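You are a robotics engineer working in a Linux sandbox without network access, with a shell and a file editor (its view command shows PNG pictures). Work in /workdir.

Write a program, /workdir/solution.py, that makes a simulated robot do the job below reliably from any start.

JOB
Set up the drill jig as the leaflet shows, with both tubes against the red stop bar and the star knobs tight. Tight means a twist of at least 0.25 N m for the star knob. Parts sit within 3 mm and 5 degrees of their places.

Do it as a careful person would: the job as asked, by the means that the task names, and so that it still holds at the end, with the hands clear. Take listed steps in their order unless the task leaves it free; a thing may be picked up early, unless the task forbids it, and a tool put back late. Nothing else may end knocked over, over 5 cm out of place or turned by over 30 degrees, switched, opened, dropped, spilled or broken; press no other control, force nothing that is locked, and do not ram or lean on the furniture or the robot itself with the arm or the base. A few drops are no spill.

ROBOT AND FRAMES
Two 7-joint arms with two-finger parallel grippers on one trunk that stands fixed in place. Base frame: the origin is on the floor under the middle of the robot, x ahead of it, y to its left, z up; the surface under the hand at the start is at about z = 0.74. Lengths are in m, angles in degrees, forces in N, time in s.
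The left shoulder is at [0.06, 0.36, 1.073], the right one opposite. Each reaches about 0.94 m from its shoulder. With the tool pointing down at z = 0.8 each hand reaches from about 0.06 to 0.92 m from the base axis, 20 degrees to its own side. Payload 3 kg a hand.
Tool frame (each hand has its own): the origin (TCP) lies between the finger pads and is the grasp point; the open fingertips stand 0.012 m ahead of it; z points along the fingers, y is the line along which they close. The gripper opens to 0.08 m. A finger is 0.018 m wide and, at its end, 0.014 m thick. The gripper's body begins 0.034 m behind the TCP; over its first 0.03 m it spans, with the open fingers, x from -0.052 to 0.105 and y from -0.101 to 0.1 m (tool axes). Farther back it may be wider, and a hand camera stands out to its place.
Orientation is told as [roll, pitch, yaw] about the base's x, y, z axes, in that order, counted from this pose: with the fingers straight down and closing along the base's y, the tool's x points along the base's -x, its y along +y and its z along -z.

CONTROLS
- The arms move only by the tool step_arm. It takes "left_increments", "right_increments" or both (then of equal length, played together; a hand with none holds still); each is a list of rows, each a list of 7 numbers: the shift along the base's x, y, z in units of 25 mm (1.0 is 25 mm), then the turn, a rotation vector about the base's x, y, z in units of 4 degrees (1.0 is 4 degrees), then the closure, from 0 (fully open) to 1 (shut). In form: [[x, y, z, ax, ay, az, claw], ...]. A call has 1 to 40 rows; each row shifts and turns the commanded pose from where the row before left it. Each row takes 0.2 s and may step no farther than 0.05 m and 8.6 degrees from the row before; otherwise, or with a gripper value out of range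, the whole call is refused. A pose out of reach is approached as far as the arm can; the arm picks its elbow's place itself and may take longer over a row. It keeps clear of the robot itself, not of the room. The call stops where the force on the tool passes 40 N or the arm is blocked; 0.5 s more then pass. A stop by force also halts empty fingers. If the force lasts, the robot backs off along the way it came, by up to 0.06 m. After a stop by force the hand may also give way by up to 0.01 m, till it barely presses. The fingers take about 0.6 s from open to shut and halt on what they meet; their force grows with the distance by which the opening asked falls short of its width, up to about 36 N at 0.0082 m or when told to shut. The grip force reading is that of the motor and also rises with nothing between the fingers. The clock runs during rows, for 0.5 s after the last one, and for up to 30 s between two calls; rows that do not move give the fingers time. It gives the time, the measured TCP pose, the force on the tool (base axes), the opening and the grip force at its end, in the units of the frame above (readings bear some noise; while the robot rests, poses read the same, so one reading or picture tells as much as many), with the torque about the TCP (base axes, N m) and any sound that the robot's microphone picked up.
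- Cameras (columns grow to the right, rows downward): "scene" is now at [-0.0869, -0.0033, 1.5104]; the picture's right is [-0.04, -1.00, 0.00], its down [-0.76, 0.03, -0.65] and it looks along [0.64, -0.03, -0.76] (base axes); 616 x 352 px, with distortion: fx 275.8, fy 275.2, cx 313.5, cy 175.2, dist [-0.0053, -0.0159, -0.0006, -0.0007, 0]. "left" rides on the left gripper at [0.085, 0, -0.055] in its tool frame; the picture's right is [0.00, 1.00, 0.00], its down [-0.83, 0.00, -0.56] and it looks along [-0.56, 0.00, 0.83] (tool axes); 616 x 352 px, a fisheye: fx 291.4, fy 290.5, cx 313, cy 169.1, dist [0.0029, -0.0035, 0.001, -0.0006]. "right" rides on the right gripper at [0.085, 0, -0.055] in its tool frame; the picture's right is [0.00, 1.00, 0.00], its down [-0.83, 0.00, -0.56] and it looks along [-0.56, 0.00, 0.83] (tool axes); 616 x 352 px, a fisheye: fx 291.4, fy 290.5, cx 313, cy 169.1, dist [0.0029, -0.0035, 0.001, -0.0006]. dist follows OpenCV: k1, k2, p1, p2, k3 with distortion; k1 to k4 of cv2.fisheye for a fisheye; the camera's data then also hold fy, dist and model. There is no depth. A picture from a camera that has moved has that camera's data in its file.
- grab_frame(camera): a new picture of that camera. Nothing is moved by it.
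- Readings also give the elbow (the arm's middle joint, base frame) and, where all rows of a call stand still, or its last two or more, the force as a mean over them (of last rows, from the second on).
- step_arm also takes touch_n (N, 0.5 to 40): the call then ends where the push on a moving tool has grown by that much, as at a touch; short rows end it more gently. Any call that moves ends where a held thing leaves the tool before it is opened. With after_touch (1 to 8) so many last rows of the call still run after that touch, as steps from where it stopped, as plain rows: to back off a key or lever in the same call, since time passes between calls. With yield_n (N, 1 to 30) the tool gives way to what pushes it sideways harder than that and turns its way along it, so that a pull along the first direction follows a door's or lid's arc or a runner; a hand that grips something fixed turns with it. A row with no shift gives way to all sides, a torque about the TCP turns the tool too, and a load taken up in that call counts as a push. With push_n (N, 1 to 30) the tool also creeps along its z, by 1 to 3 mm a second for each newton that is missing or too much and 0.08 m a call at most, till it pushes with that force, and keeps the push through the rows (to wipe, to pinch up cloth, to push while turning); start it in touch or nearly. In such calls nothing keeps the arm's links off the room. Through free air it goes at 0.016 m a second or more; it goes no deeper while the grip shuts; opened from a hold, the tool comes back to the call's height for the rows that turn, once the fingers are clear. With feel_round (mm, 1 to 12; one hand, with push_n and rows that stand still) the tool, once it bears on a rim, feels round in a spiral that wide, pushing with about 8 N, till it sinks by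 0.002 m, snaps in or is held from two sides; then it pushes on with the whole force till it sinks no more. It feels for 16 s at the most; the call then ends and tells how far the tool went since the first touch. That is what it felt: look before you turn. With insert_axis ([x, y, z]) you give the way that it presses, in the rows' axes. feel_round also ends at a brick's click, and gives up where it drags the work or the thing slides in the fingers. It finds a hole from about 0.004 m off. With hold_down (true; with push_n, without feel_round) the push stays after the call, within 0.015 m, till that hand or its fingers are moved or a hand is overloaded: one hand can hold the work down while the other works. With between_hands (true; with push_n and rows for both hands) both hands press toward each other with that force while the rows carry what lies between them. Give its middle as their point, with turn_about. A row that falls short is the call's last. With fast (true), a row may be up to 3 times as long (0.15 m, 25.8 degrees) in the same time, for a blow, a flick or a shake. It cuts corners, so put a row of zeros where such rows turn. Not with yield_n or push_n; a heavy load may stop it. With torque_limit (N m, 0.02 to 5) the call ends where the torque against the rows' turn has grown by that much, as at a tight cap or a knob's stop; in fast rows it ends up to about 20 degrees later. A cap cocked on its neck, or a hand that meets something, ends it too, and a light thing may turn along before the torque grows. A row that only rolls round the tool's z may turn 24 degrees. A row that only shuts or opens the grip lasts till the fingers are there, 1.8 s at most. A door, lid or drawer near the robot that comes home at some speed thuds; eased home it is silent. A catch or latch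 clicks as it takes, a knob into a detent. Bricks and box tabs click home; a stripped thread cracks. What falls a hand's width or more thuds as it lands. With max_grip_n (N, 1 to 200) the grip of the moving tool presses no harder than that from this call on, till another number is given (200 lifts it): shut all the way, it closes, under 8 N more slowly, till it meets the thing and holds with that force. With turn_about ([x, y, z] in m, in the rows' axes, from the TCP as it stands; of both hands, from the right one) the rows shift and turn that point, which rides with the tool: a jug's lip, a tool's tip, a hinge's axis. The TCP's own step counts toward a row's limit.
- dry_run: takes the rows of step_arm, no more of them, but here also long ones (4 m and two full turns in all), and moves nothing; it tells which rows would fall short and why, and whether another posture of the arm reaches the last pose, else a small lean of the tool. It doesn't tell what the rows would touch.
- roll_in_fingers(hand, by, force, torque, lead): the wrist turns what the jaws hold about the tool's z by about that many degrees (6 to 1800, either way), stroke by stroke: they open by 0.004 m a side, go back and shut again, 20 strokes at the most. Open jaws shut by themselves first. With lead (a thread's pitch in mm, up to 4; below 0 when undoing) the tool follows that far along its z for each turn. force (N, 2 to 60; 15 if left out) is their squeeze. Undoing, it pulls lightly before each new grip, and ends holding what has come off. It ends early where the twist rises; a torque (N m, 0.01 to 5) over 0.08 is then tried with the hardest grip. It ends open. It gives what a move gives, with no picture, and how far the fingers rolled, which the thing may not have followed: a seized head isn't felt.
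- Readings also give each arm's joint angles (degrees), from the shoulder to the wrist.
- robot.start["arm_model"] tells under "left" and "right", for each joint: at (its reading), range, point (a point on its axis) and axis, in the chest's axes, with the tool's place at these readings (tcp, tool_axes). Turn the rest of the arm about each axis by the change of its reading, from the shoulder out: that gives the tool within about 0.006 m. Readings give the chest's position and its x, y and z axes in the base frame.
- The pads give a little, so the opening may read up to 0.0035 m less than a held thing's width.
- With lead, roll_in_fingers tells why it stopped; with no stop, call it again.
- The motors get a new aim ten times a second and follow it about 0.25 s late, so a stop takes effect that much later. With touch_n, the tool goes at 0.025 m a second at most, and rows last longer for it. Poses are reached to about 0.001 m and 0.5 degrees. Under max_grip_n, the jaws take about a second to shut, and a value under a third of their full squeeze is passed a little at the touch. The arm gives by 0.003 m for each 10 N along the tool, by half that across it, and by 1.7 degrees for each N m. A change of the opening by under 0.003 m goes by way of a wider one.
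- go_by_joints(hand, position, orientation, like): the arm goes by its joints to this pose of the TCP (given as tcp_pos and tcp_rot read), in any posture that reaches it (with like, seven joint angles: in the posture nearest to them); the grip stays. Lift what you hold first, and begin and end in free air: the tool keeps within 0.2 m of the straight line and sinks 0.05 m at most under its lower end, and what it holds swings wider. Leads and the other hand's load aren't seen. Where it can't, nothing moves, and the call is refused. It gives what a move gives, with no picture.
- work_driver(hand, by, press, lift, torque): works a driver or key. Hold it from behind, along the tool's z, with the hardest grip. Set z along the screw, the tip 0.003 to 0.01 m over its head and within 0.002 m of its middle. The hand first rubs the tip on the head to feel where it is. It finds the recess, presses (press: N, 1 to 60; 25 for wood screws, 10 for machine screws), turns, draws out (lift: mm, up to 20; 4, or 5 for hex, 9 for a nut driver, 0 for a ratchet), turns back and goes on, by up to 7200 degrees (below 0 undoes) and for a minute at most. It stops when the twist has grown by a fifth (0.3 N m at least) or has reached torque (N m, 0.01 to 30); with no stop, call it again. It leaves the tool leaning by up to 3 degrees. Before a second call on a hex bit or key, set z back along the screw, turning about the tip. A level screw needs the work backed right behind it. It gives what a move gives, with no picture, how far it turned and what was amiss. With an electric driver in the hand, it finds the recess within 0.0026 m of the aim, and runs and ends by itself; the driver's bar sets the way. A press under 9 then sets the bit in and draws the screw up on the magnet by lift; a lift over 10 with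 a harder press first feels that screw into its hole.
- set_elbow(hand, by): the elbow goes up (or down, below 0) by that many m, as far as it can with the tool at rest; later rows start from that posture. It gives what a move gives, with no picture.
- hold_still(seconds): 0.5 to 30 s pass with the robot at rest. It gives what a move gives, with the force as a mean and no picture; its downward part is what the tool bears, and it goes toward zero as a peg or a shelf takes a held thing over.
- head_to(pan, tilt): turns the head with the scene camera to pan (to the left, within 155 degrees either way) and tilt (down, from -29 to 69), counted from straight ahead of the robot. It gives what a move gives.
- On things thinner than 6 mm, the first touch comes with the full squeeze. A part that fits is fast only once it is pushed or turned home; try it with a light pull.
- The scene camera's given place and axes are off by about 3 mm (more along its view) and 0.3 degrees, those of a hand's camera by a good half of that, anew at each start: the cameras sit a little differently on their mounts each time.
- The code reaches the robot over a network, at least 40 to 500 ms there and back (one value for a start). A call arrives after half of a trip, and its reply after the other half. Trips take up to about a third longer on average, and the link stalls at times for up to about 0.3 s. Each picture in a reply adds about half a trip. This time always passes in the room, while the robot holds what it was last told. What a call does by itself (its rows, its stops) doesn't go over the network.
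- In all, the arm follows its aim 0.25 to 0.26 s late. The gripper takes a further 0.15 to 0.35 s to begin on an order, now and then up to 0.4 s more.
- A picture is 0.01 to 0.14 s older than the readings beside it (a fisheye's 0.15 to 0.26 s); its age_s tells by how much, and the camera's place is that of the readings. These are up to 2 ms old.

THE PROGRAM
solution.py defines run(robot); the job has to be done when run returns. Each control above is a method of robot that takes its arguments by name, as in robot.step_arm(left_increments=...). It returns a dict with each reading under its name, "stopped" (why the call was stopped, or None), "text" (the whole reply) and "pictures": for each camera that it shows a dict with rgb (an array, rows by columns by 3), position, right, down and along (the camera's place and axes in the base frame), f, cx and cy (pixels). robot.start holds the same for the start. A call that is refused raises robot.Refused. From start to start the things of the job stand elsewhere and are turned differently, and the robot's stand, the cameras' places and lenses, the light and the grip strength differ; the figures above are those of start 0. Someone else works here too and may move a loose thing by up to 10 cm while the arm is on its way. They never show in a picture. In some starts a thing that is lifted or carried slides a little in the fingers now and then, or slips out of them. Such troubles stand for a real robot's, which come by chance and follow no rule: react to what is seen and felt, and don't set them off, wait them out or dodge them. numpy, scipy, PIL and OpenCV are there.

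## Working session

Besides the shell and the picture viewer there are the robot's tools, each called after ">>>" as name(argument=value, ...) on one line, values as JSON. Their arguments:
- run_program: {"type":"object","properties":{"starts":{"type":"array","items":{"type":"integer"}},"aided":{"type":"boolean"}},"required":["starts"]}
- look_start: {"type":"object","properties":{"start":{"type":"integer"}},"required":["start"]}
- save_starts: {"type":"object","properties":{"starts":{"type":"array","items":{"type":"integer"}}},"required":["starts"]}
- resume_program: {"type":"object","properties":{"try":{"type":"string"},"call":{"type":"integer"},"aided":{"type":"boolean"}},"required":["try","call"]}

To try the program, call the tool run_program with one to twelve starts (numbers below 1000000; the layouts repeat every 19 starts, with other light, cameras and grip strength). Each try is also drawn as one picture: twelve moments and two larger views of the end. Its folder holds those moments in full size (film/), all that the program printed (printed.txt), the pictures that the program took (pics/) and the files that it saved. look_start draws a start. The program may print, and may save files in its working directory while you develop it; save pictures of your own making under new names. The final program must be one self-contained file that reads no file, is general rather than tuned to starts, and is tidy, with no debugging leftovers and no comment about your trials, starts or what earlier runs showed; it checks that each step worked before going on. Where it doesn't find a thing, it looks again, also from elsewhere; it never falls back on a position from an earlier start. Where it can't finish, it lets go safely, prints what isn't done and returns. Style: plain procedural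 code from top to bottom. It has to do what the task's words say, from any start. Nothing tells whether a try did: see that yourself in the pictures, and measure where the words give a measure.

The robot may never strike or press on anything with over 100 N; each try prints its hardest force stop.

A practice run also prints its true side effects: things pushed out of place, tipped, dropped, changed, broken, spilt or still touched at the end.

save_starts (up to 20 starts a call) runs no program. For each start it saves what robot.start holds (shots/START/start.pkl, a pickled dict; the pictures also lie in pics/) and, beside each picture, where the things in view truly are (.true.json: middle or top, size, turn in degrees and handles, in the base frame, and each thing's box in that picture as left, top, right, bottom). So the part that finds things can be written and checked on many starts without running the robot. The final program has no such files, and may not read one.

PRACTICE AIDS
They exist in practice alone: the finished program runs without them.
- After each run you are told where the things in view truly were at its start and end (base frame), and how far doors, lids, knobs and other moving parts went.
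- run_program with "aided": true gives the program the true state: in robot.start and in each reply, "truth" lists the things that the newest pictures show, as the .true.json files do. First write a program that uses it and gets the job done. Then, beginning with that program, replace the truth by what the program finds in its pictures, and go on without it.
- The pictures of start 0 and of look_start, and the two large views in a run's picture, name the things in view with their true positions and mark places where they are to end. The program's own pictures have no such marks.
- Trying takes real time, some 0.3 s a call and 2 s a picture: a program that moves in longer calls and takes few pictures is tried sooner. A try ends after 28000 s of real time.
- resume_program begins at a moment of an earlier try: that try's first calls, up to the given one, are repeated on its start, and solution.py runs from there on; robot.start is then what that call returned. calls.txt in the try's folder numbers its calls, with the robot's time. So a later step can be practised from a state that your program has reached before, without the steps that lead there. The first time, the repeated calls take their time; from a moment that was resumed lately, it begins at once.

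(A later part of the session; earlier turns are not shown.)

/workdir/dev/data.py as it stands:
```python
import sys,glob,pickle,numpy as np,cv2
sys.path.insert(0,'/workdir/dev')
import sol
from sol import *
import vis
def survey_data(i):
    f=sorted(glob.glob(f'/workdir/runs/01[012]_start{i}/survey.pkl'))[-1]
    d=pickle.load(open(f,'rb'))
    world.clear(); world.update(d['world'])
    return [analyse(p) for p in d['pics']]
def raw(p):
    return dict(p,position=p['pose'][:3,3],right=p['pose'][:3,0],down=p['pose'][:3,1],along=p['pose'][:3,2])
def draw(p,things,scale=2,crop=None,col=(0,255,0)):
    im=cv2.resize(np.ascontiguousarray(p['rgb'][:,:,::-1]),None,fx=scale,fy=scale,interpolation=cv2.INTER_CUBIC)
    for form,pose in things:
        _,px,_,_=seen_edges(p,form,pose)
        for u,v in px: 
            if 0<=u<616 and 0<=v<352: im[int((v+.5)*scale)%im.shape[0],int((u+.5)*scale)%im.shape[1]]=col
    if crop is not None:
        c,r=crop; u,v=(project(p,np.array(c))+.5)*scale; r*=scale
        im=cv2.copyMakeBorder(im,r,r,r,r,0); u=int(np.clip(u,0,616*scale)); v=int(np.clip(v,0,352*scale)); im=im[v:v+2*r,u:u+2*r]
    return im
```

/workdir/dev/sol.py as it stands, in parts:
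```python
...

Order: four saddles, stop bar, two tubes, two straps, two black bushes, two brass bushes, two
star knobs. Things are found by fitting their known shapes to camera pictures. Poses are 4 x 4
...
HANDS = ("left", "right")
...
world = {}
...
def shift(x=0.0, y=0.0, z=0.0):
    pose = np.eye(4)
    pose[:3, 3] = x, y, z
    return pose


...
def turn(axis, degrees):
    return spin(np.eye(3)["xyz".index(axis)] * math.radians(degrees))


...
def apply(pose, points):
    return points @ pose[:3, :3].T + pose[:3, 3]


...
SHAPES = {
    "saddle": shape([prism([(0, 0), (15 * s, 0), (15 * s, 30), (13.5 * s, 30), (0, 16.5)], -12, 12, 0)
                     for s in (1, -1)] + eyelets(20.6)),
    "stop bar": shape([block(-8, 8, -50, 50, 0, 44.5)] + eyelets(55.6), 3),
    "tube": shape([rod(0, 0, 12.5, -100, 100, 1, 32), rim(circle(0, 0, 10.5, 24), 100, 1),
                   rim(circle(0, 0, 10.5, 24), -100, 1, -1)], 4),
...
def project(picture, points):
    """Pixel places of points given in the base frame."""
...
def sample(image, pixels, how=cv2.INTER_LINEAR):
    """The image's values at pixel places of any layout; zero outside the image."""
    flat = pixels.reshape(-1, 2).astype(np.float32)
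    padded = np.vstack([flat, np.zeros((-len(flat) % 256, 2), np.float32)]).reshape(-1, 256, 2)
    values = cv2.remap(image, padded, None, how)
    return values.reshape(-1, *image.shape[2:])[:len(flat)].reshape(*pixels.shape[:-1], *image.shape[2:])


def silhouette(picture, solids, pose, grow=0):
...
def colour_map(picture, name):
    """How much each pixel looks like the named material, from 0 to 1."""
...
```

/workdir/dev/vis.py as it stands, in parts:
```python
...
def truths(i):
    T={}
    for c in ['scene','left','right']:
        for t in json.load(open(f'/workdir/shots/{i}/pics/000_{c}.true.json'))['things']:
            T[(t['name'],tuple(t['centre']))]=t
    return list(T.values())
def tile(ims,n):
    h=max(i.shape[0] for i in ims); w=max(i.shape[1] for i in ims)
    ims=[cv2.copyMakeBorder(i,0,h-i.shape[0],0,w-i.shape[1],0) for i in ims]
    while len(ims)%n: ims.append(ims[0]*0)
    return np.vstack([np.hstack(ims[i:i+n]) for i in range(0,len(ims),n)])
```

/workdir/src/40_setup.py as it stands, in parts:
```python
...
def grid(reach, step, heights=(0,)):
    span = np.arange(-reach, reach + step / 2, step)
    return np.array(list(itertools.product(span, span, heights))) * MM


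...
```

View /workdir/my/a.png

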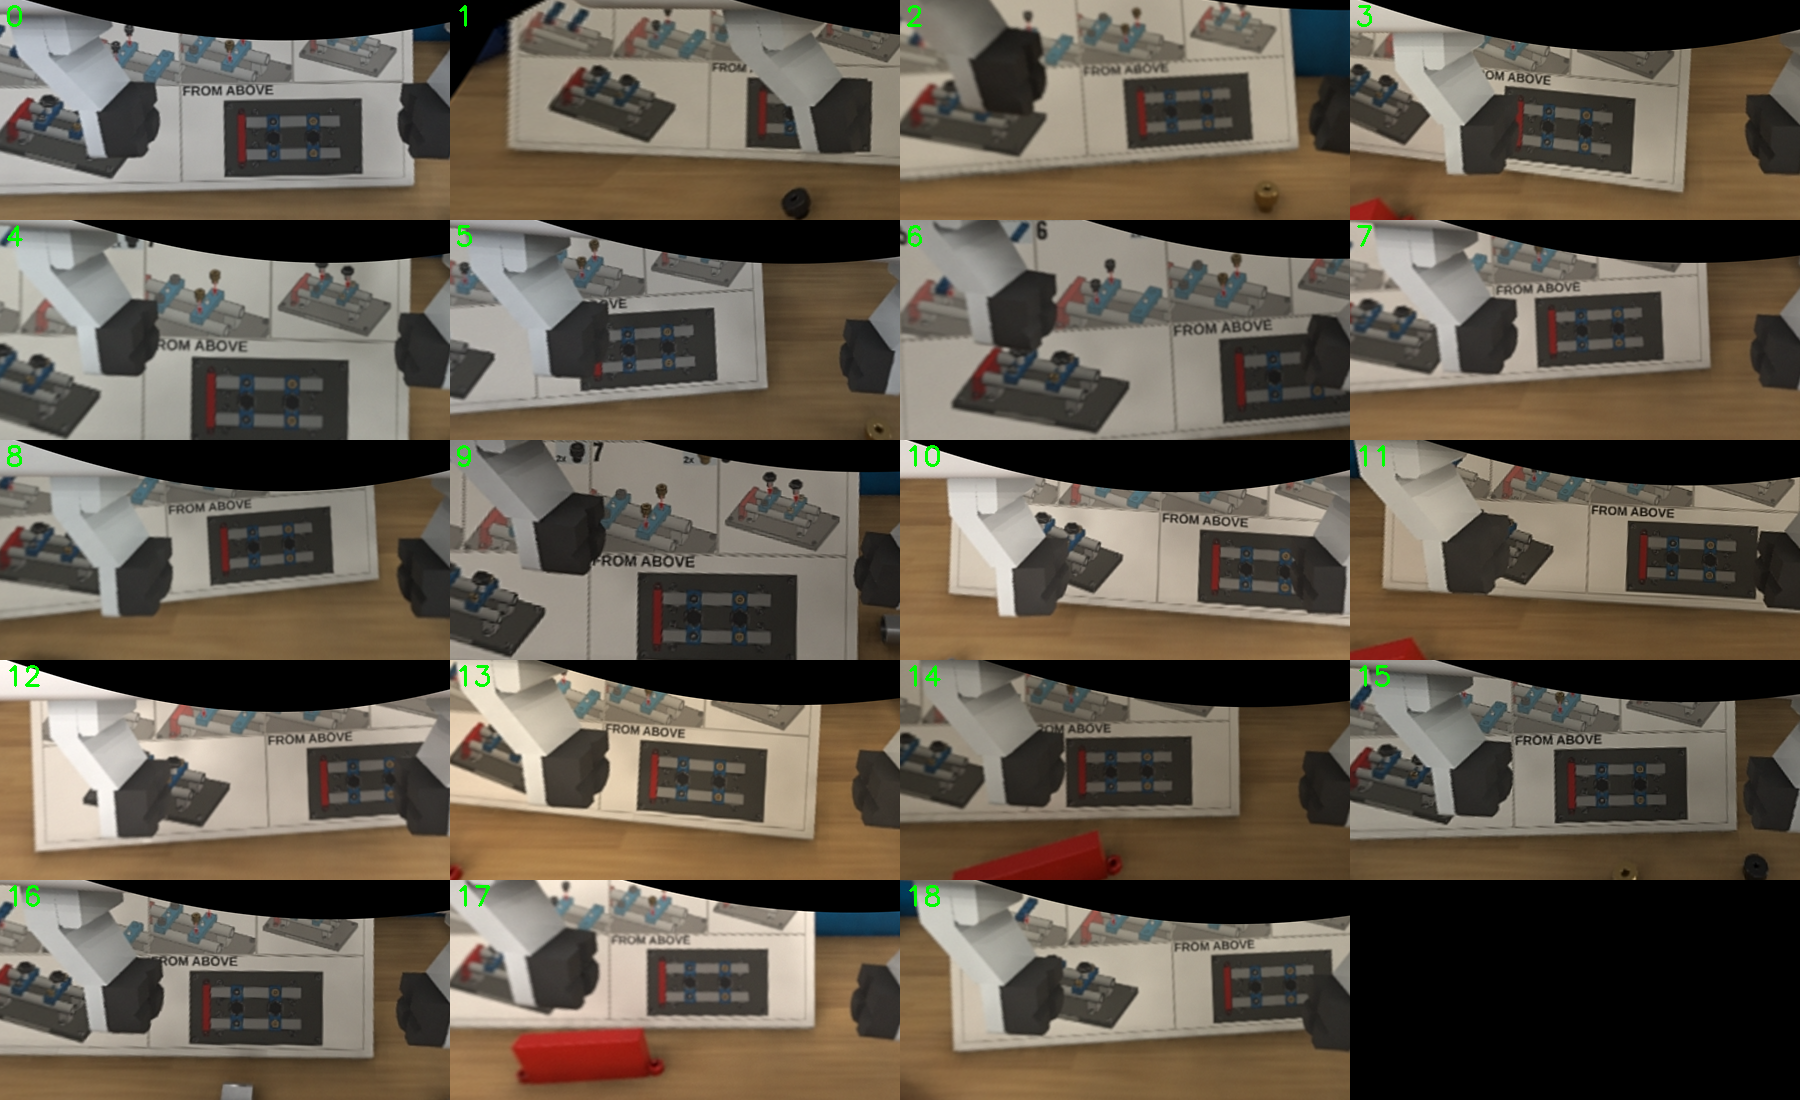

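```bash
cd /workdir/dev && cat >> data.py <<'E'
NAMES={'tube saddle':'saddle','stop bar':'stop bar','undrilled tube':'tube','clamp strap':'strap','drill bush':'black bush','star knob':'star knob'}
def true_things(i):
    out=[]
    for t in vis.truths(i):
        if t['name'] not in NAMES: continue
        k=NAMES[t['name']]; yaw=t['yaw']
        if k=='tube': yaw+=90
        pose=shift(*t['centre'])@turn('z',yaw)@shift(*-SHAPES[k]['middle'])
        out.append((k,pose,t))
    return out
E
cat > t10.py <<'E'
from data import *
from collections import defaultdict
for i in (0,4,7,12,17): 
    for k,p,t in true_things(i):
        if t['tilt'] or i==0: print(i,t)
F=defaultdict(list)
for i in range(19):
    pics=survey_data(i)
    sv=[pics[k] for k in (5,6,7,8,13,14,15,16)]
    for k,pose,t in true_things(i):
        if t['tilt']>3: continue
        vals=[]
        for p in sv:
            c=apply(pose,SHAPES[k]['middle']); u=project(p,c)
            if not(60<u[0]<556 and 20<u[1]<220): continue
            m=silhouette(p,SHAPES[k]['solids'],pose).astype(np.uint8); m=cv2.erode(m,np.ones((5,5),np.uint8))>0
            vals.append(p['colour'][m&(p['free']>0)])
        if not vals: print('unseen',i,k,t['centre']); continue
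        v=np.vstack(vals)
        if len(v)<5: continue
        if k=='black bush' and np.median(v[:,1])>-0.05: k='brass bush'
        F[k].append(v[np.random.choice(len(v),200)])
    for p in sv:
        m=np.zeros((352,616),bool); m[100:200,200:400]=1
        m&=colour_map(p,'wood')>0.5
        if m.sum()>200: v=p['colour'][m]; F['wood'].append(v[np.random.choice(len(v),100)])
import matplotlib; matplotlib.use('Agg'); import matplotlib.pyplot as plt
fig,ax=plt.subplots(2,8,figsize=(24,7))
for j,(k,v) in enumerate(F.items()):
    v=np.vstack(v); print(k,len(v)//200,np.round(np.percentile(v,[2,10,50,90,98],axis=0).T,2).tolist())
    ax[0,j].plot(v[:,0],v[:,1],'.',ms=1); ax[0,j].set_title(k); ax[0,j].set_xlim(-1.5,1.5); ax[0,j].set_ylim(-1,1);ax[0,j].grid()
    ax[1,j].plot(v[:,2],v[:,1],'.',ms=1); ax[1,j].set_xlim(-1.8,1); ax[1,j].set_ylim(-1,1);ax[1,j].grid()
plt.tight_layout(); plt.savefig('/workdir/my/a.png',dpi=75)
E
python3 t10.py
```

```text
0 {'name': 'tube saddle', 'centre': [0.458, 0.071, 0.755], 'size': [0.024, 0.055, 0.03], 'yaw': -23.0, 'tilt': 0, 'foot_top_z': [0.74, 0.77], 'box': [528, 54, 561, 86]}
0 {'name': 'tube saddle', 'centre': [0.72, 0.203, 0.755], 'size': [0.024, 0.055, 0.03], 'yaw': -38.0, 'tilt': 0, 'foot_top_z': [0.74, 0.77], 'box': [534, 190, 554, 214]}
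0 {'name': 'tube saddle', 'centre': [0.515, 0.266, 0.755], 'size': [0.024, 0.055, 0.03], 'yaw': -85.0, 'tilt': 0, 'foot_top_z': [0.74, 0.77], 'box': [587, 97, 611, 130]}
0 {'name': 'tube saddle', 'centre': [0.63, 0.269, 0.755], 'size': [0.024, 0.055, 0.03], 'yaw': -63.0, 'tilt': 0, 'foot_top_z': [0.74, 0.77], 'box': [571, 151, 588, 178]}
0 {'name': 'stop bar', 'centre': [0.462, 0.179, 0.762], 'size': [0.016, 0.125, 0.045], 'yaw': -91.0, 'tilt': 0, 'foot_top_z': [0.74, 0.785], 'box': [554, 35, 613, 123]}
0 {'name': 'undrilled tube', 'centre': [0.64, -0.3, 0.77], 'size': [0.2, 0.025, 0.025], 'yaw': -90.0, 'tilt': 0, 'foot_top_z': [0.757, 0.782], 'box': [228, 165, 370, 183]}
0 {'name': 'undrilled tube', 'centre': [0.749, -0.341, 0.752], 'size': [0.2, 0.025, 0.025], 'yaw': 80.0, 'tilt': 0, 'foot_top_z': [0.74, 0.765], 'box': [217, 205, 335, 235]}
0 {'name': 'clamp strap', 'centre': [0.43, 0.283, 0.748], 'size': [0.026, 0.098, 0.016], 'yaw': 174.0, 'tilt': 0, 'foot_top_z': [0.74, 0.756], 'box': [598, 60, 630, 92]}
0 {'name': 'drill bush', 'centre': [0.436, -0.353, 0.751], 'size': [0.019, 0.019, 0.023], 'yaw': -126.0, 'tilt': 0, 'foot_top_z': [0.74, 0.763], 'box': [241, 18, 260, 36]}
0 {'name': 'drill bush', 'centre': [0.726, -0.07, 0.749], 'size': [0.019, 0.019, 0.023], 'yaw': -92.0, 'tilt': 90, 'foot_top_z': [0.736, 0.761], 'box': [425, 201, 437, 217]}
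0 {'name': 'clamp strap', 'centre': [0.735, 0.409, 0.748], 'size': [0.026, 0.098, 0.016], 'yaw': -31.0, 'tilt': 0, 'foot_top_z': [0.74, 0.756], 'box': [580, 187, 600, 214]}
0 {'name': 'drill bush', 'centre': [0.748, -0.095, 0.751], 'size': [0.019, 0.019, 0.023], 'yaw': 76.0, 'tilt': 0, 'foot_top_z': [0.74, 0.763], 'box': [411, 212, 424, 227]}
0 {'name': 'drill bush', 'centre': [0.42, -0.128, 0.751], 'size': [0.019, 0.019, 0.023], 'yaw': -4.0, 'tilt': 0, 'foot_top_z': [0.74, 0.763], 'box': [427, 12, 448, 30]}
0 {'name': 'star knob', 'centre': [0.438, -0.248, 0.758], 'size': [0.037, 0.037, 0.037], 'yaw': 121.0, 'tilt': 0, 'foot_top_z': [0.74, 0.777], 'box': [324, 12, 359, 45]}
0 {'name': 'star knob', 'centre': [0.552, -0.441, 0.758], 'size': [0.037, 0.037, 0.037], 'yaw': -125.0, 'tilt': 0, 'foot_top_z': [0.74, 0.777], 'box': [178, 106, 208, 134]}
4 {'name': 'drill bush', 'centre': [0.632, -0.171, 0.749], 'size': [0.019, 0.019, 0.023], 'yaw': 179.0, 'tilt': 90, 'foot_top_z': [0.736, 0.761], 'box': [415, 105, 431, 118]}
4 {'name': 'drill bush', 'centre': [0.607, -0.217, 0.749], 'size': [0.019, 0.019, 0.023], 'yaw': -90.0, 'tilt': 90, 'foot_top_z': [0.736, 0.761], 'box': [390, 86, 405, 105]}
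7 {'name': 'undrilled tube', 'centre': [0.744, -0.278, 0.755], 'size': [0.2, 0.025, 0.025], 'yaw': -13.0, 'tilt': 12, 'foot_top_z': [0.738, 0.772], 'box': [275, 109, 313, 217]}
12 {'name': 'drill bush', 'centre': [0.438, -0.407, 0.749], 'size': [0.019, 0.019, 0.023], 'yaw': -176.0, 'tilt': 90, 'foot_top_z': [0.736, 0.761], 'box': [227, -31, 253, -11]}
12 {'name': 'drill bush', 'centre': [0.47, -0.159, 0.751], 'size': [0.019, 0.019, 0.023], 'yaw': -108.0, 'tilt': 180, 'foot_top_z': [0.74, 0.763], 'box': [440, 4, 462, 23]}
17 {'name': 'undrilled tube', 'centre': [0.751, -0.351, 0.765], 'size': [0.2, 0.025, 0.025], 'yaw': -88.0, 'tilt': 12, 'foot_top_z': [0.738, 0.792], 'box': [185, 168, 300, 189]}Traceback (most recent call last):
  File "/workdir/dev/t10.py", line 9, in <module>
    sv=[pics[k] for k in (5,6,7,8,13,14,15,16)]
        ~~~~^^^
IndexError: list index out of range
```

```bash
cd /workdir/dev && sed -i 's/sv=\[pics\[k\] for k in (5,6,7,8,13,14,15,16)\]/sv=survey_pics(pics)/; s/^for i in (0,4,7,12,17): /for i in (): /' t10.py && cat >> data.py <<'E'
def survey_pics(pics):
    return [p for h in HANDS for p in [q for q in pics if q['camera']==h][-4:]]
E
python3 t10.py
```

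```text
unseen 2 saddle [0.719, 0.467, 0.755]
unseen 2 strap [0.726, 0.358, 0.748]
unseen 2 black bush [0.736, -0.425, 0.751]
unseen 7 black bush [0.51, -0.395, 0.751]
unseen 8 tube [0.398, -0.254, 0.766]
unseen 8 black bush [0.654, -0.234, 0.751]
unseen 9 saddle [0.612, 0.4, 0.755]
unseen 9 black bush [0.611, -0.322, 0.751]
unseen 11 saddle [0.558, 0.358, 0.755]
unseen 11 strap [0.568, 0.54, 0.748]
unseen 12 saddle [0.513, 0.313, 0.755]
unseen 12 black bush [0.515, -0.486, 0.751]
unseen 12 strap [0.777, 0.32, 0.748]
unseen 13 saddle [0.838, 0.398, 0.755]
unseen 14 saddle [0.56, 0.385, 0.755]
unseen 15 strap [0.556, 0.352, 0.748]
unseen 16 saddle [0.578, 0.463, 0.755]
unseen 16 strap [0.822, 0.299, 0.748]Traceback (most recent call last):
  File "/workdir/dev/t10.py", line 27, in <module>
    import matplotlib; matplotlib.use('Agg'); import matplotlib.pyplot as plt
    ^^^^^^^^^^^^^^^^^
ModuleNotFoundError: No module named 'matplotlib'
```

View /workdir/my/a.png

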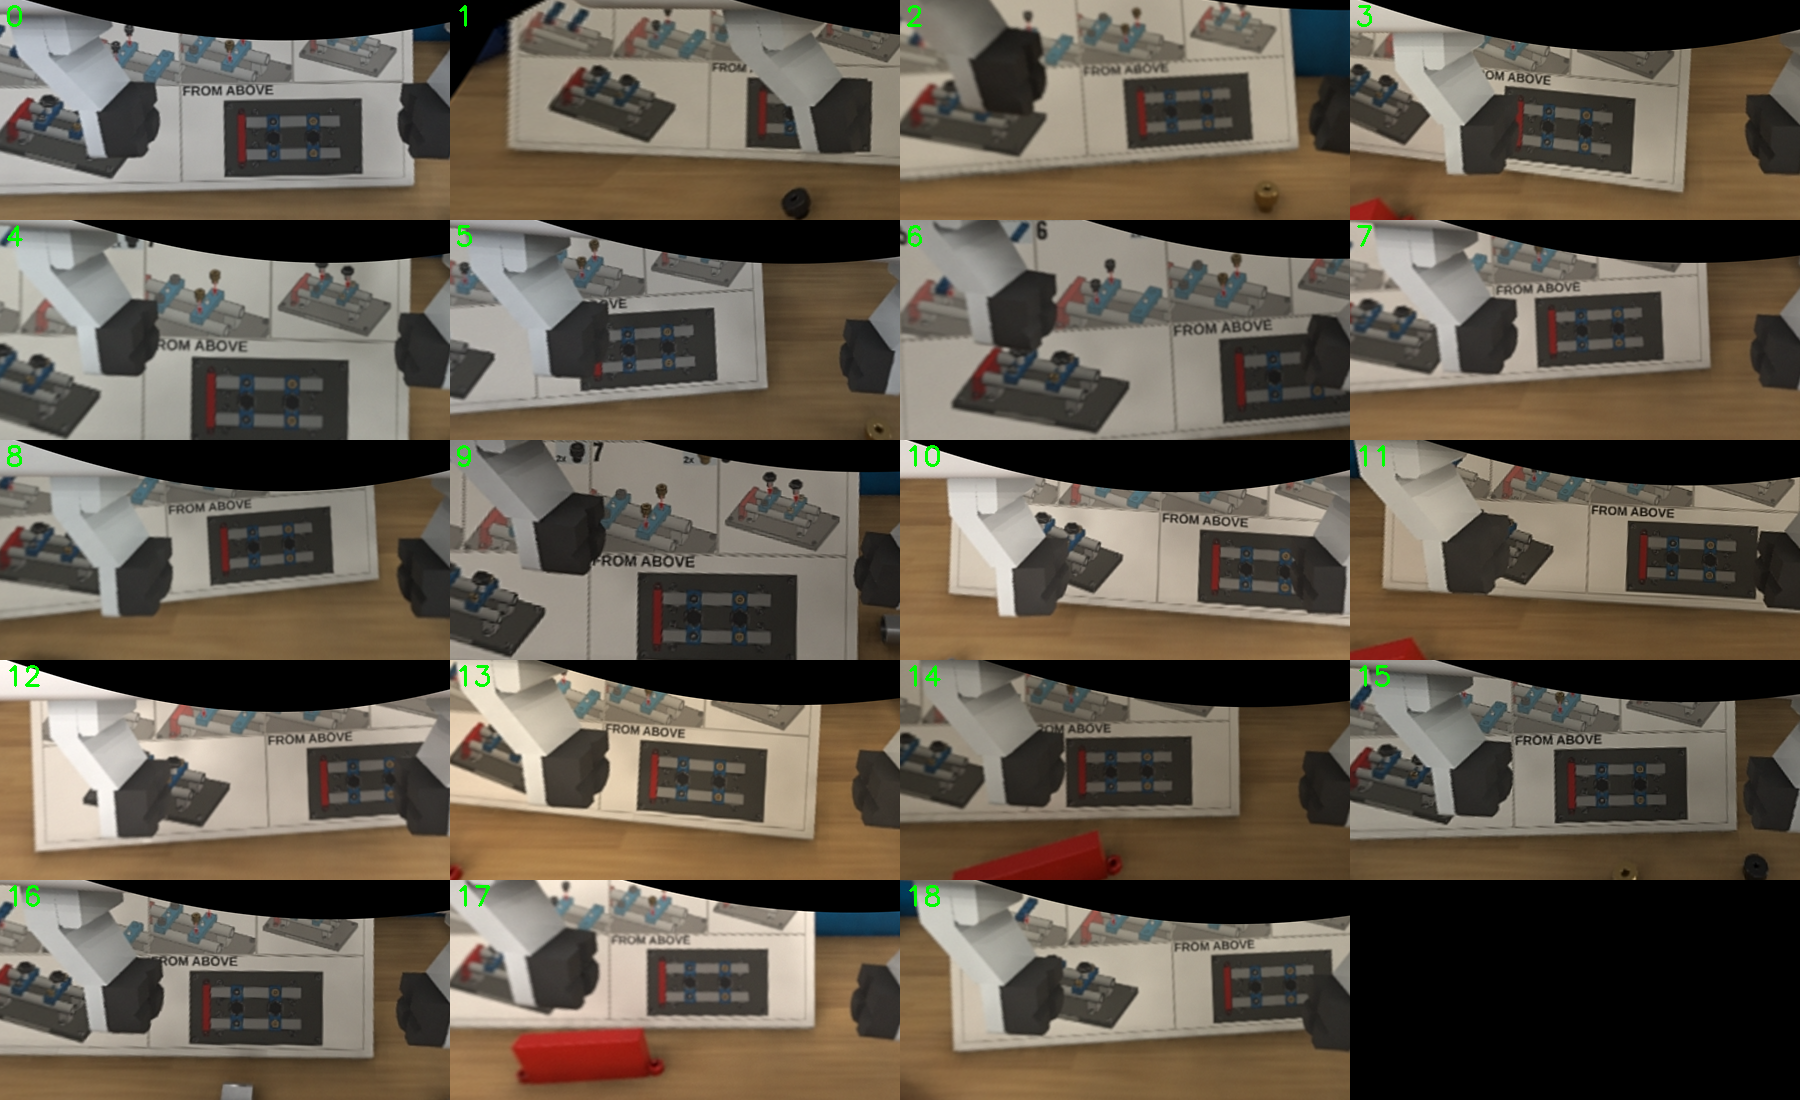

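```bash
cd /workdir/dev && python3 - <<'E'
s=open('t10.py').read()
s=s[:s.index('import matplotlib')]+'''
ims=[]
for j,(k,v) in enumerate(F.items()):
    v=np.vstack(v); print(k,len(v)//200,np.round(np.percentile(v,[2,10,50,90,98],axis=0).T.astype(float),2).tolist())
    col=[]
    for a,lo,hi in ((0,-1.5,1.5),(2,-2,1)):
        H=np.histogram2d(-v[:,1],v[:,a],bins=(200,220),range=((-1,1),(lo,hi)))[0]
        im=cv2.cvtColor(np.clip(np.sqrt(H)*90,0,255).astype(np.uint8),cv2.COLOR_GRAY2BGR)
        for g in np.arange(lo,hi,0.5): im[:,int((g-lo)/3*220),1]=255 if g==0 else 80
        for g in (50,100,150): im[g,:,1]=255 if g==100 else 80
        cv2.putText(im,k,(3,15),0,0.5,(0,255,255),1); col.append(im)
    ims.append(np.vstack(col))
cv2.imwrite('/workdir/my/a.png',np.hstack(ims))
'''
s=s.replace("print('unseen',i,k,t['centre']); ","")
open('t10.py','w').write(s)
E
python3 t10.py
```

```text
saddle 69 [[-0.22, -0.22, -0.19, -0.07, -0.03], [-0.36, -0.35, -0.31, -0.15, -0.07], [-1.02, -0.7, -0.42, 0.05, 0.48]]
stop bar 19 [[0.59, 0.83, 1.1, 1.24, 1.35], [-0.32, -0.27, -0.11, 0.08, 0.13], [-1.32, -1.08, -0.59, -0.38, -0.23]]
tube 32 [[-0.23, -0.22, -0.21, -0.17, -0.12], [-0.38, -0.37, -0.34, -0.29, -0.22], [-0.57, -0.3, -0.06, 0.49, 0.7]]
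strap 33 [[-1.3, -1.12, -1.01, -0.68, -0.36], [-0.83, -0.73, -0.71, -0.64, -0.48], [-1.65, -0.97, -0.41, -0.28, -0.08]]
black bush 33 [[-0.22, -0.21, -0.18, -0.03, 0.03], [-0.38, -0.36, -0.33, -0.1, 0.04], [-1.7, -1.41, -1.0, -0.74, -0.48]]
brass bush 30 [[-0.05, -0.04, -0.01, 0.12, 0.16], [0.03, 0.06, 0.11, 0.37, 0.5], [-1.21, -0.82, -0.31, -0.04, 0.25]]
star knob 38 [[-0.22, -0.21, -0.19, -0.11, -0.01], [-0.36, -0.35, -0.33, -0.22, -0.03], [-1.2, -1.03, -0.89, -0.63, -0.27]]
wood 76 [[-0.03, -0.01, 0.0, 0.02, 0.04], [-0.06, -0.02, 0.01, 0.03, 0.04], [-0.51, -0.23, -0.01, 0.08, 0.13]]
```

View /workdir/my/a.png

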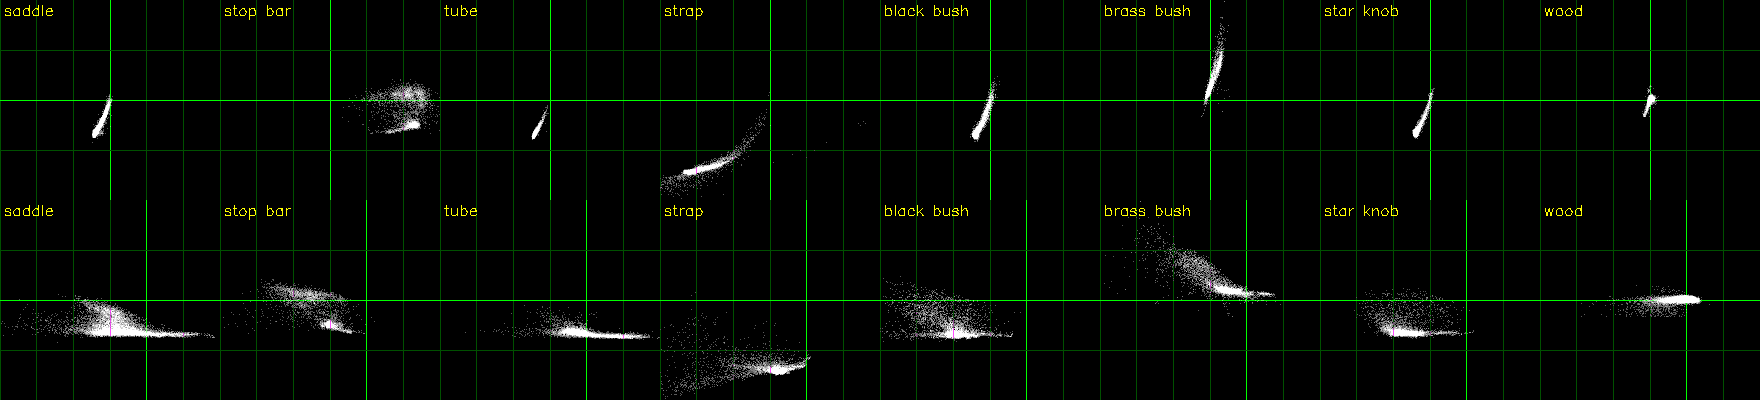

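```bash
cd /workdir/dev && cat > t11.py <<'E'
from data import *
ims=[]
for i in (2,5,9,12,16,17):
    pics=survey_data(i); P=world['plate'][:3,3]
    xs=P[0]+np.arange(0.48,-0.3,-0.002); ys=P[1]+np.arange(0.66,-0.66,-0.002)
    Q=np.stack([*np.meshgrid(xs,ys,indexing='ij'),np.full((len(xs),len(ys)),world['table'])],-1)
    tot=0;W=0
    for p in pics:
        px=project(p,Q); d=Q-p['pose'][:3,3]; r=np.linalg.norm(d,axis=-1)
        w=(sample(p['free'],px)>0.99)*(-d[...,2]/r)**4/r**4
        tot=tot+sample(p['rgb'].astype(np.float32),px)*w[...,None]; W=W+w
    im=(tot/(W[...,None]+1e-9))[...,::-1].astype(np.uint8).copy()
    for g in (0.2,0.3,0.4): cv2.line(im,(0,int((0.48-g)/0.002)),(20,int((0.48-g)/0.002)),(0,255,0)); cv2.line(im,(640,int((0.48-g)/0.002)),(660,int((0.48-g)/0.002)),(0,255,0))
    cv2.putText(im,str(i),(5,25),0,0.9,(0,255,0),2); ims.append(im)
cv2.imwrite('/workdir/my/a.png',vis.tile(ims,3))
E
python3 t11.py
```

```text
(no output)
```

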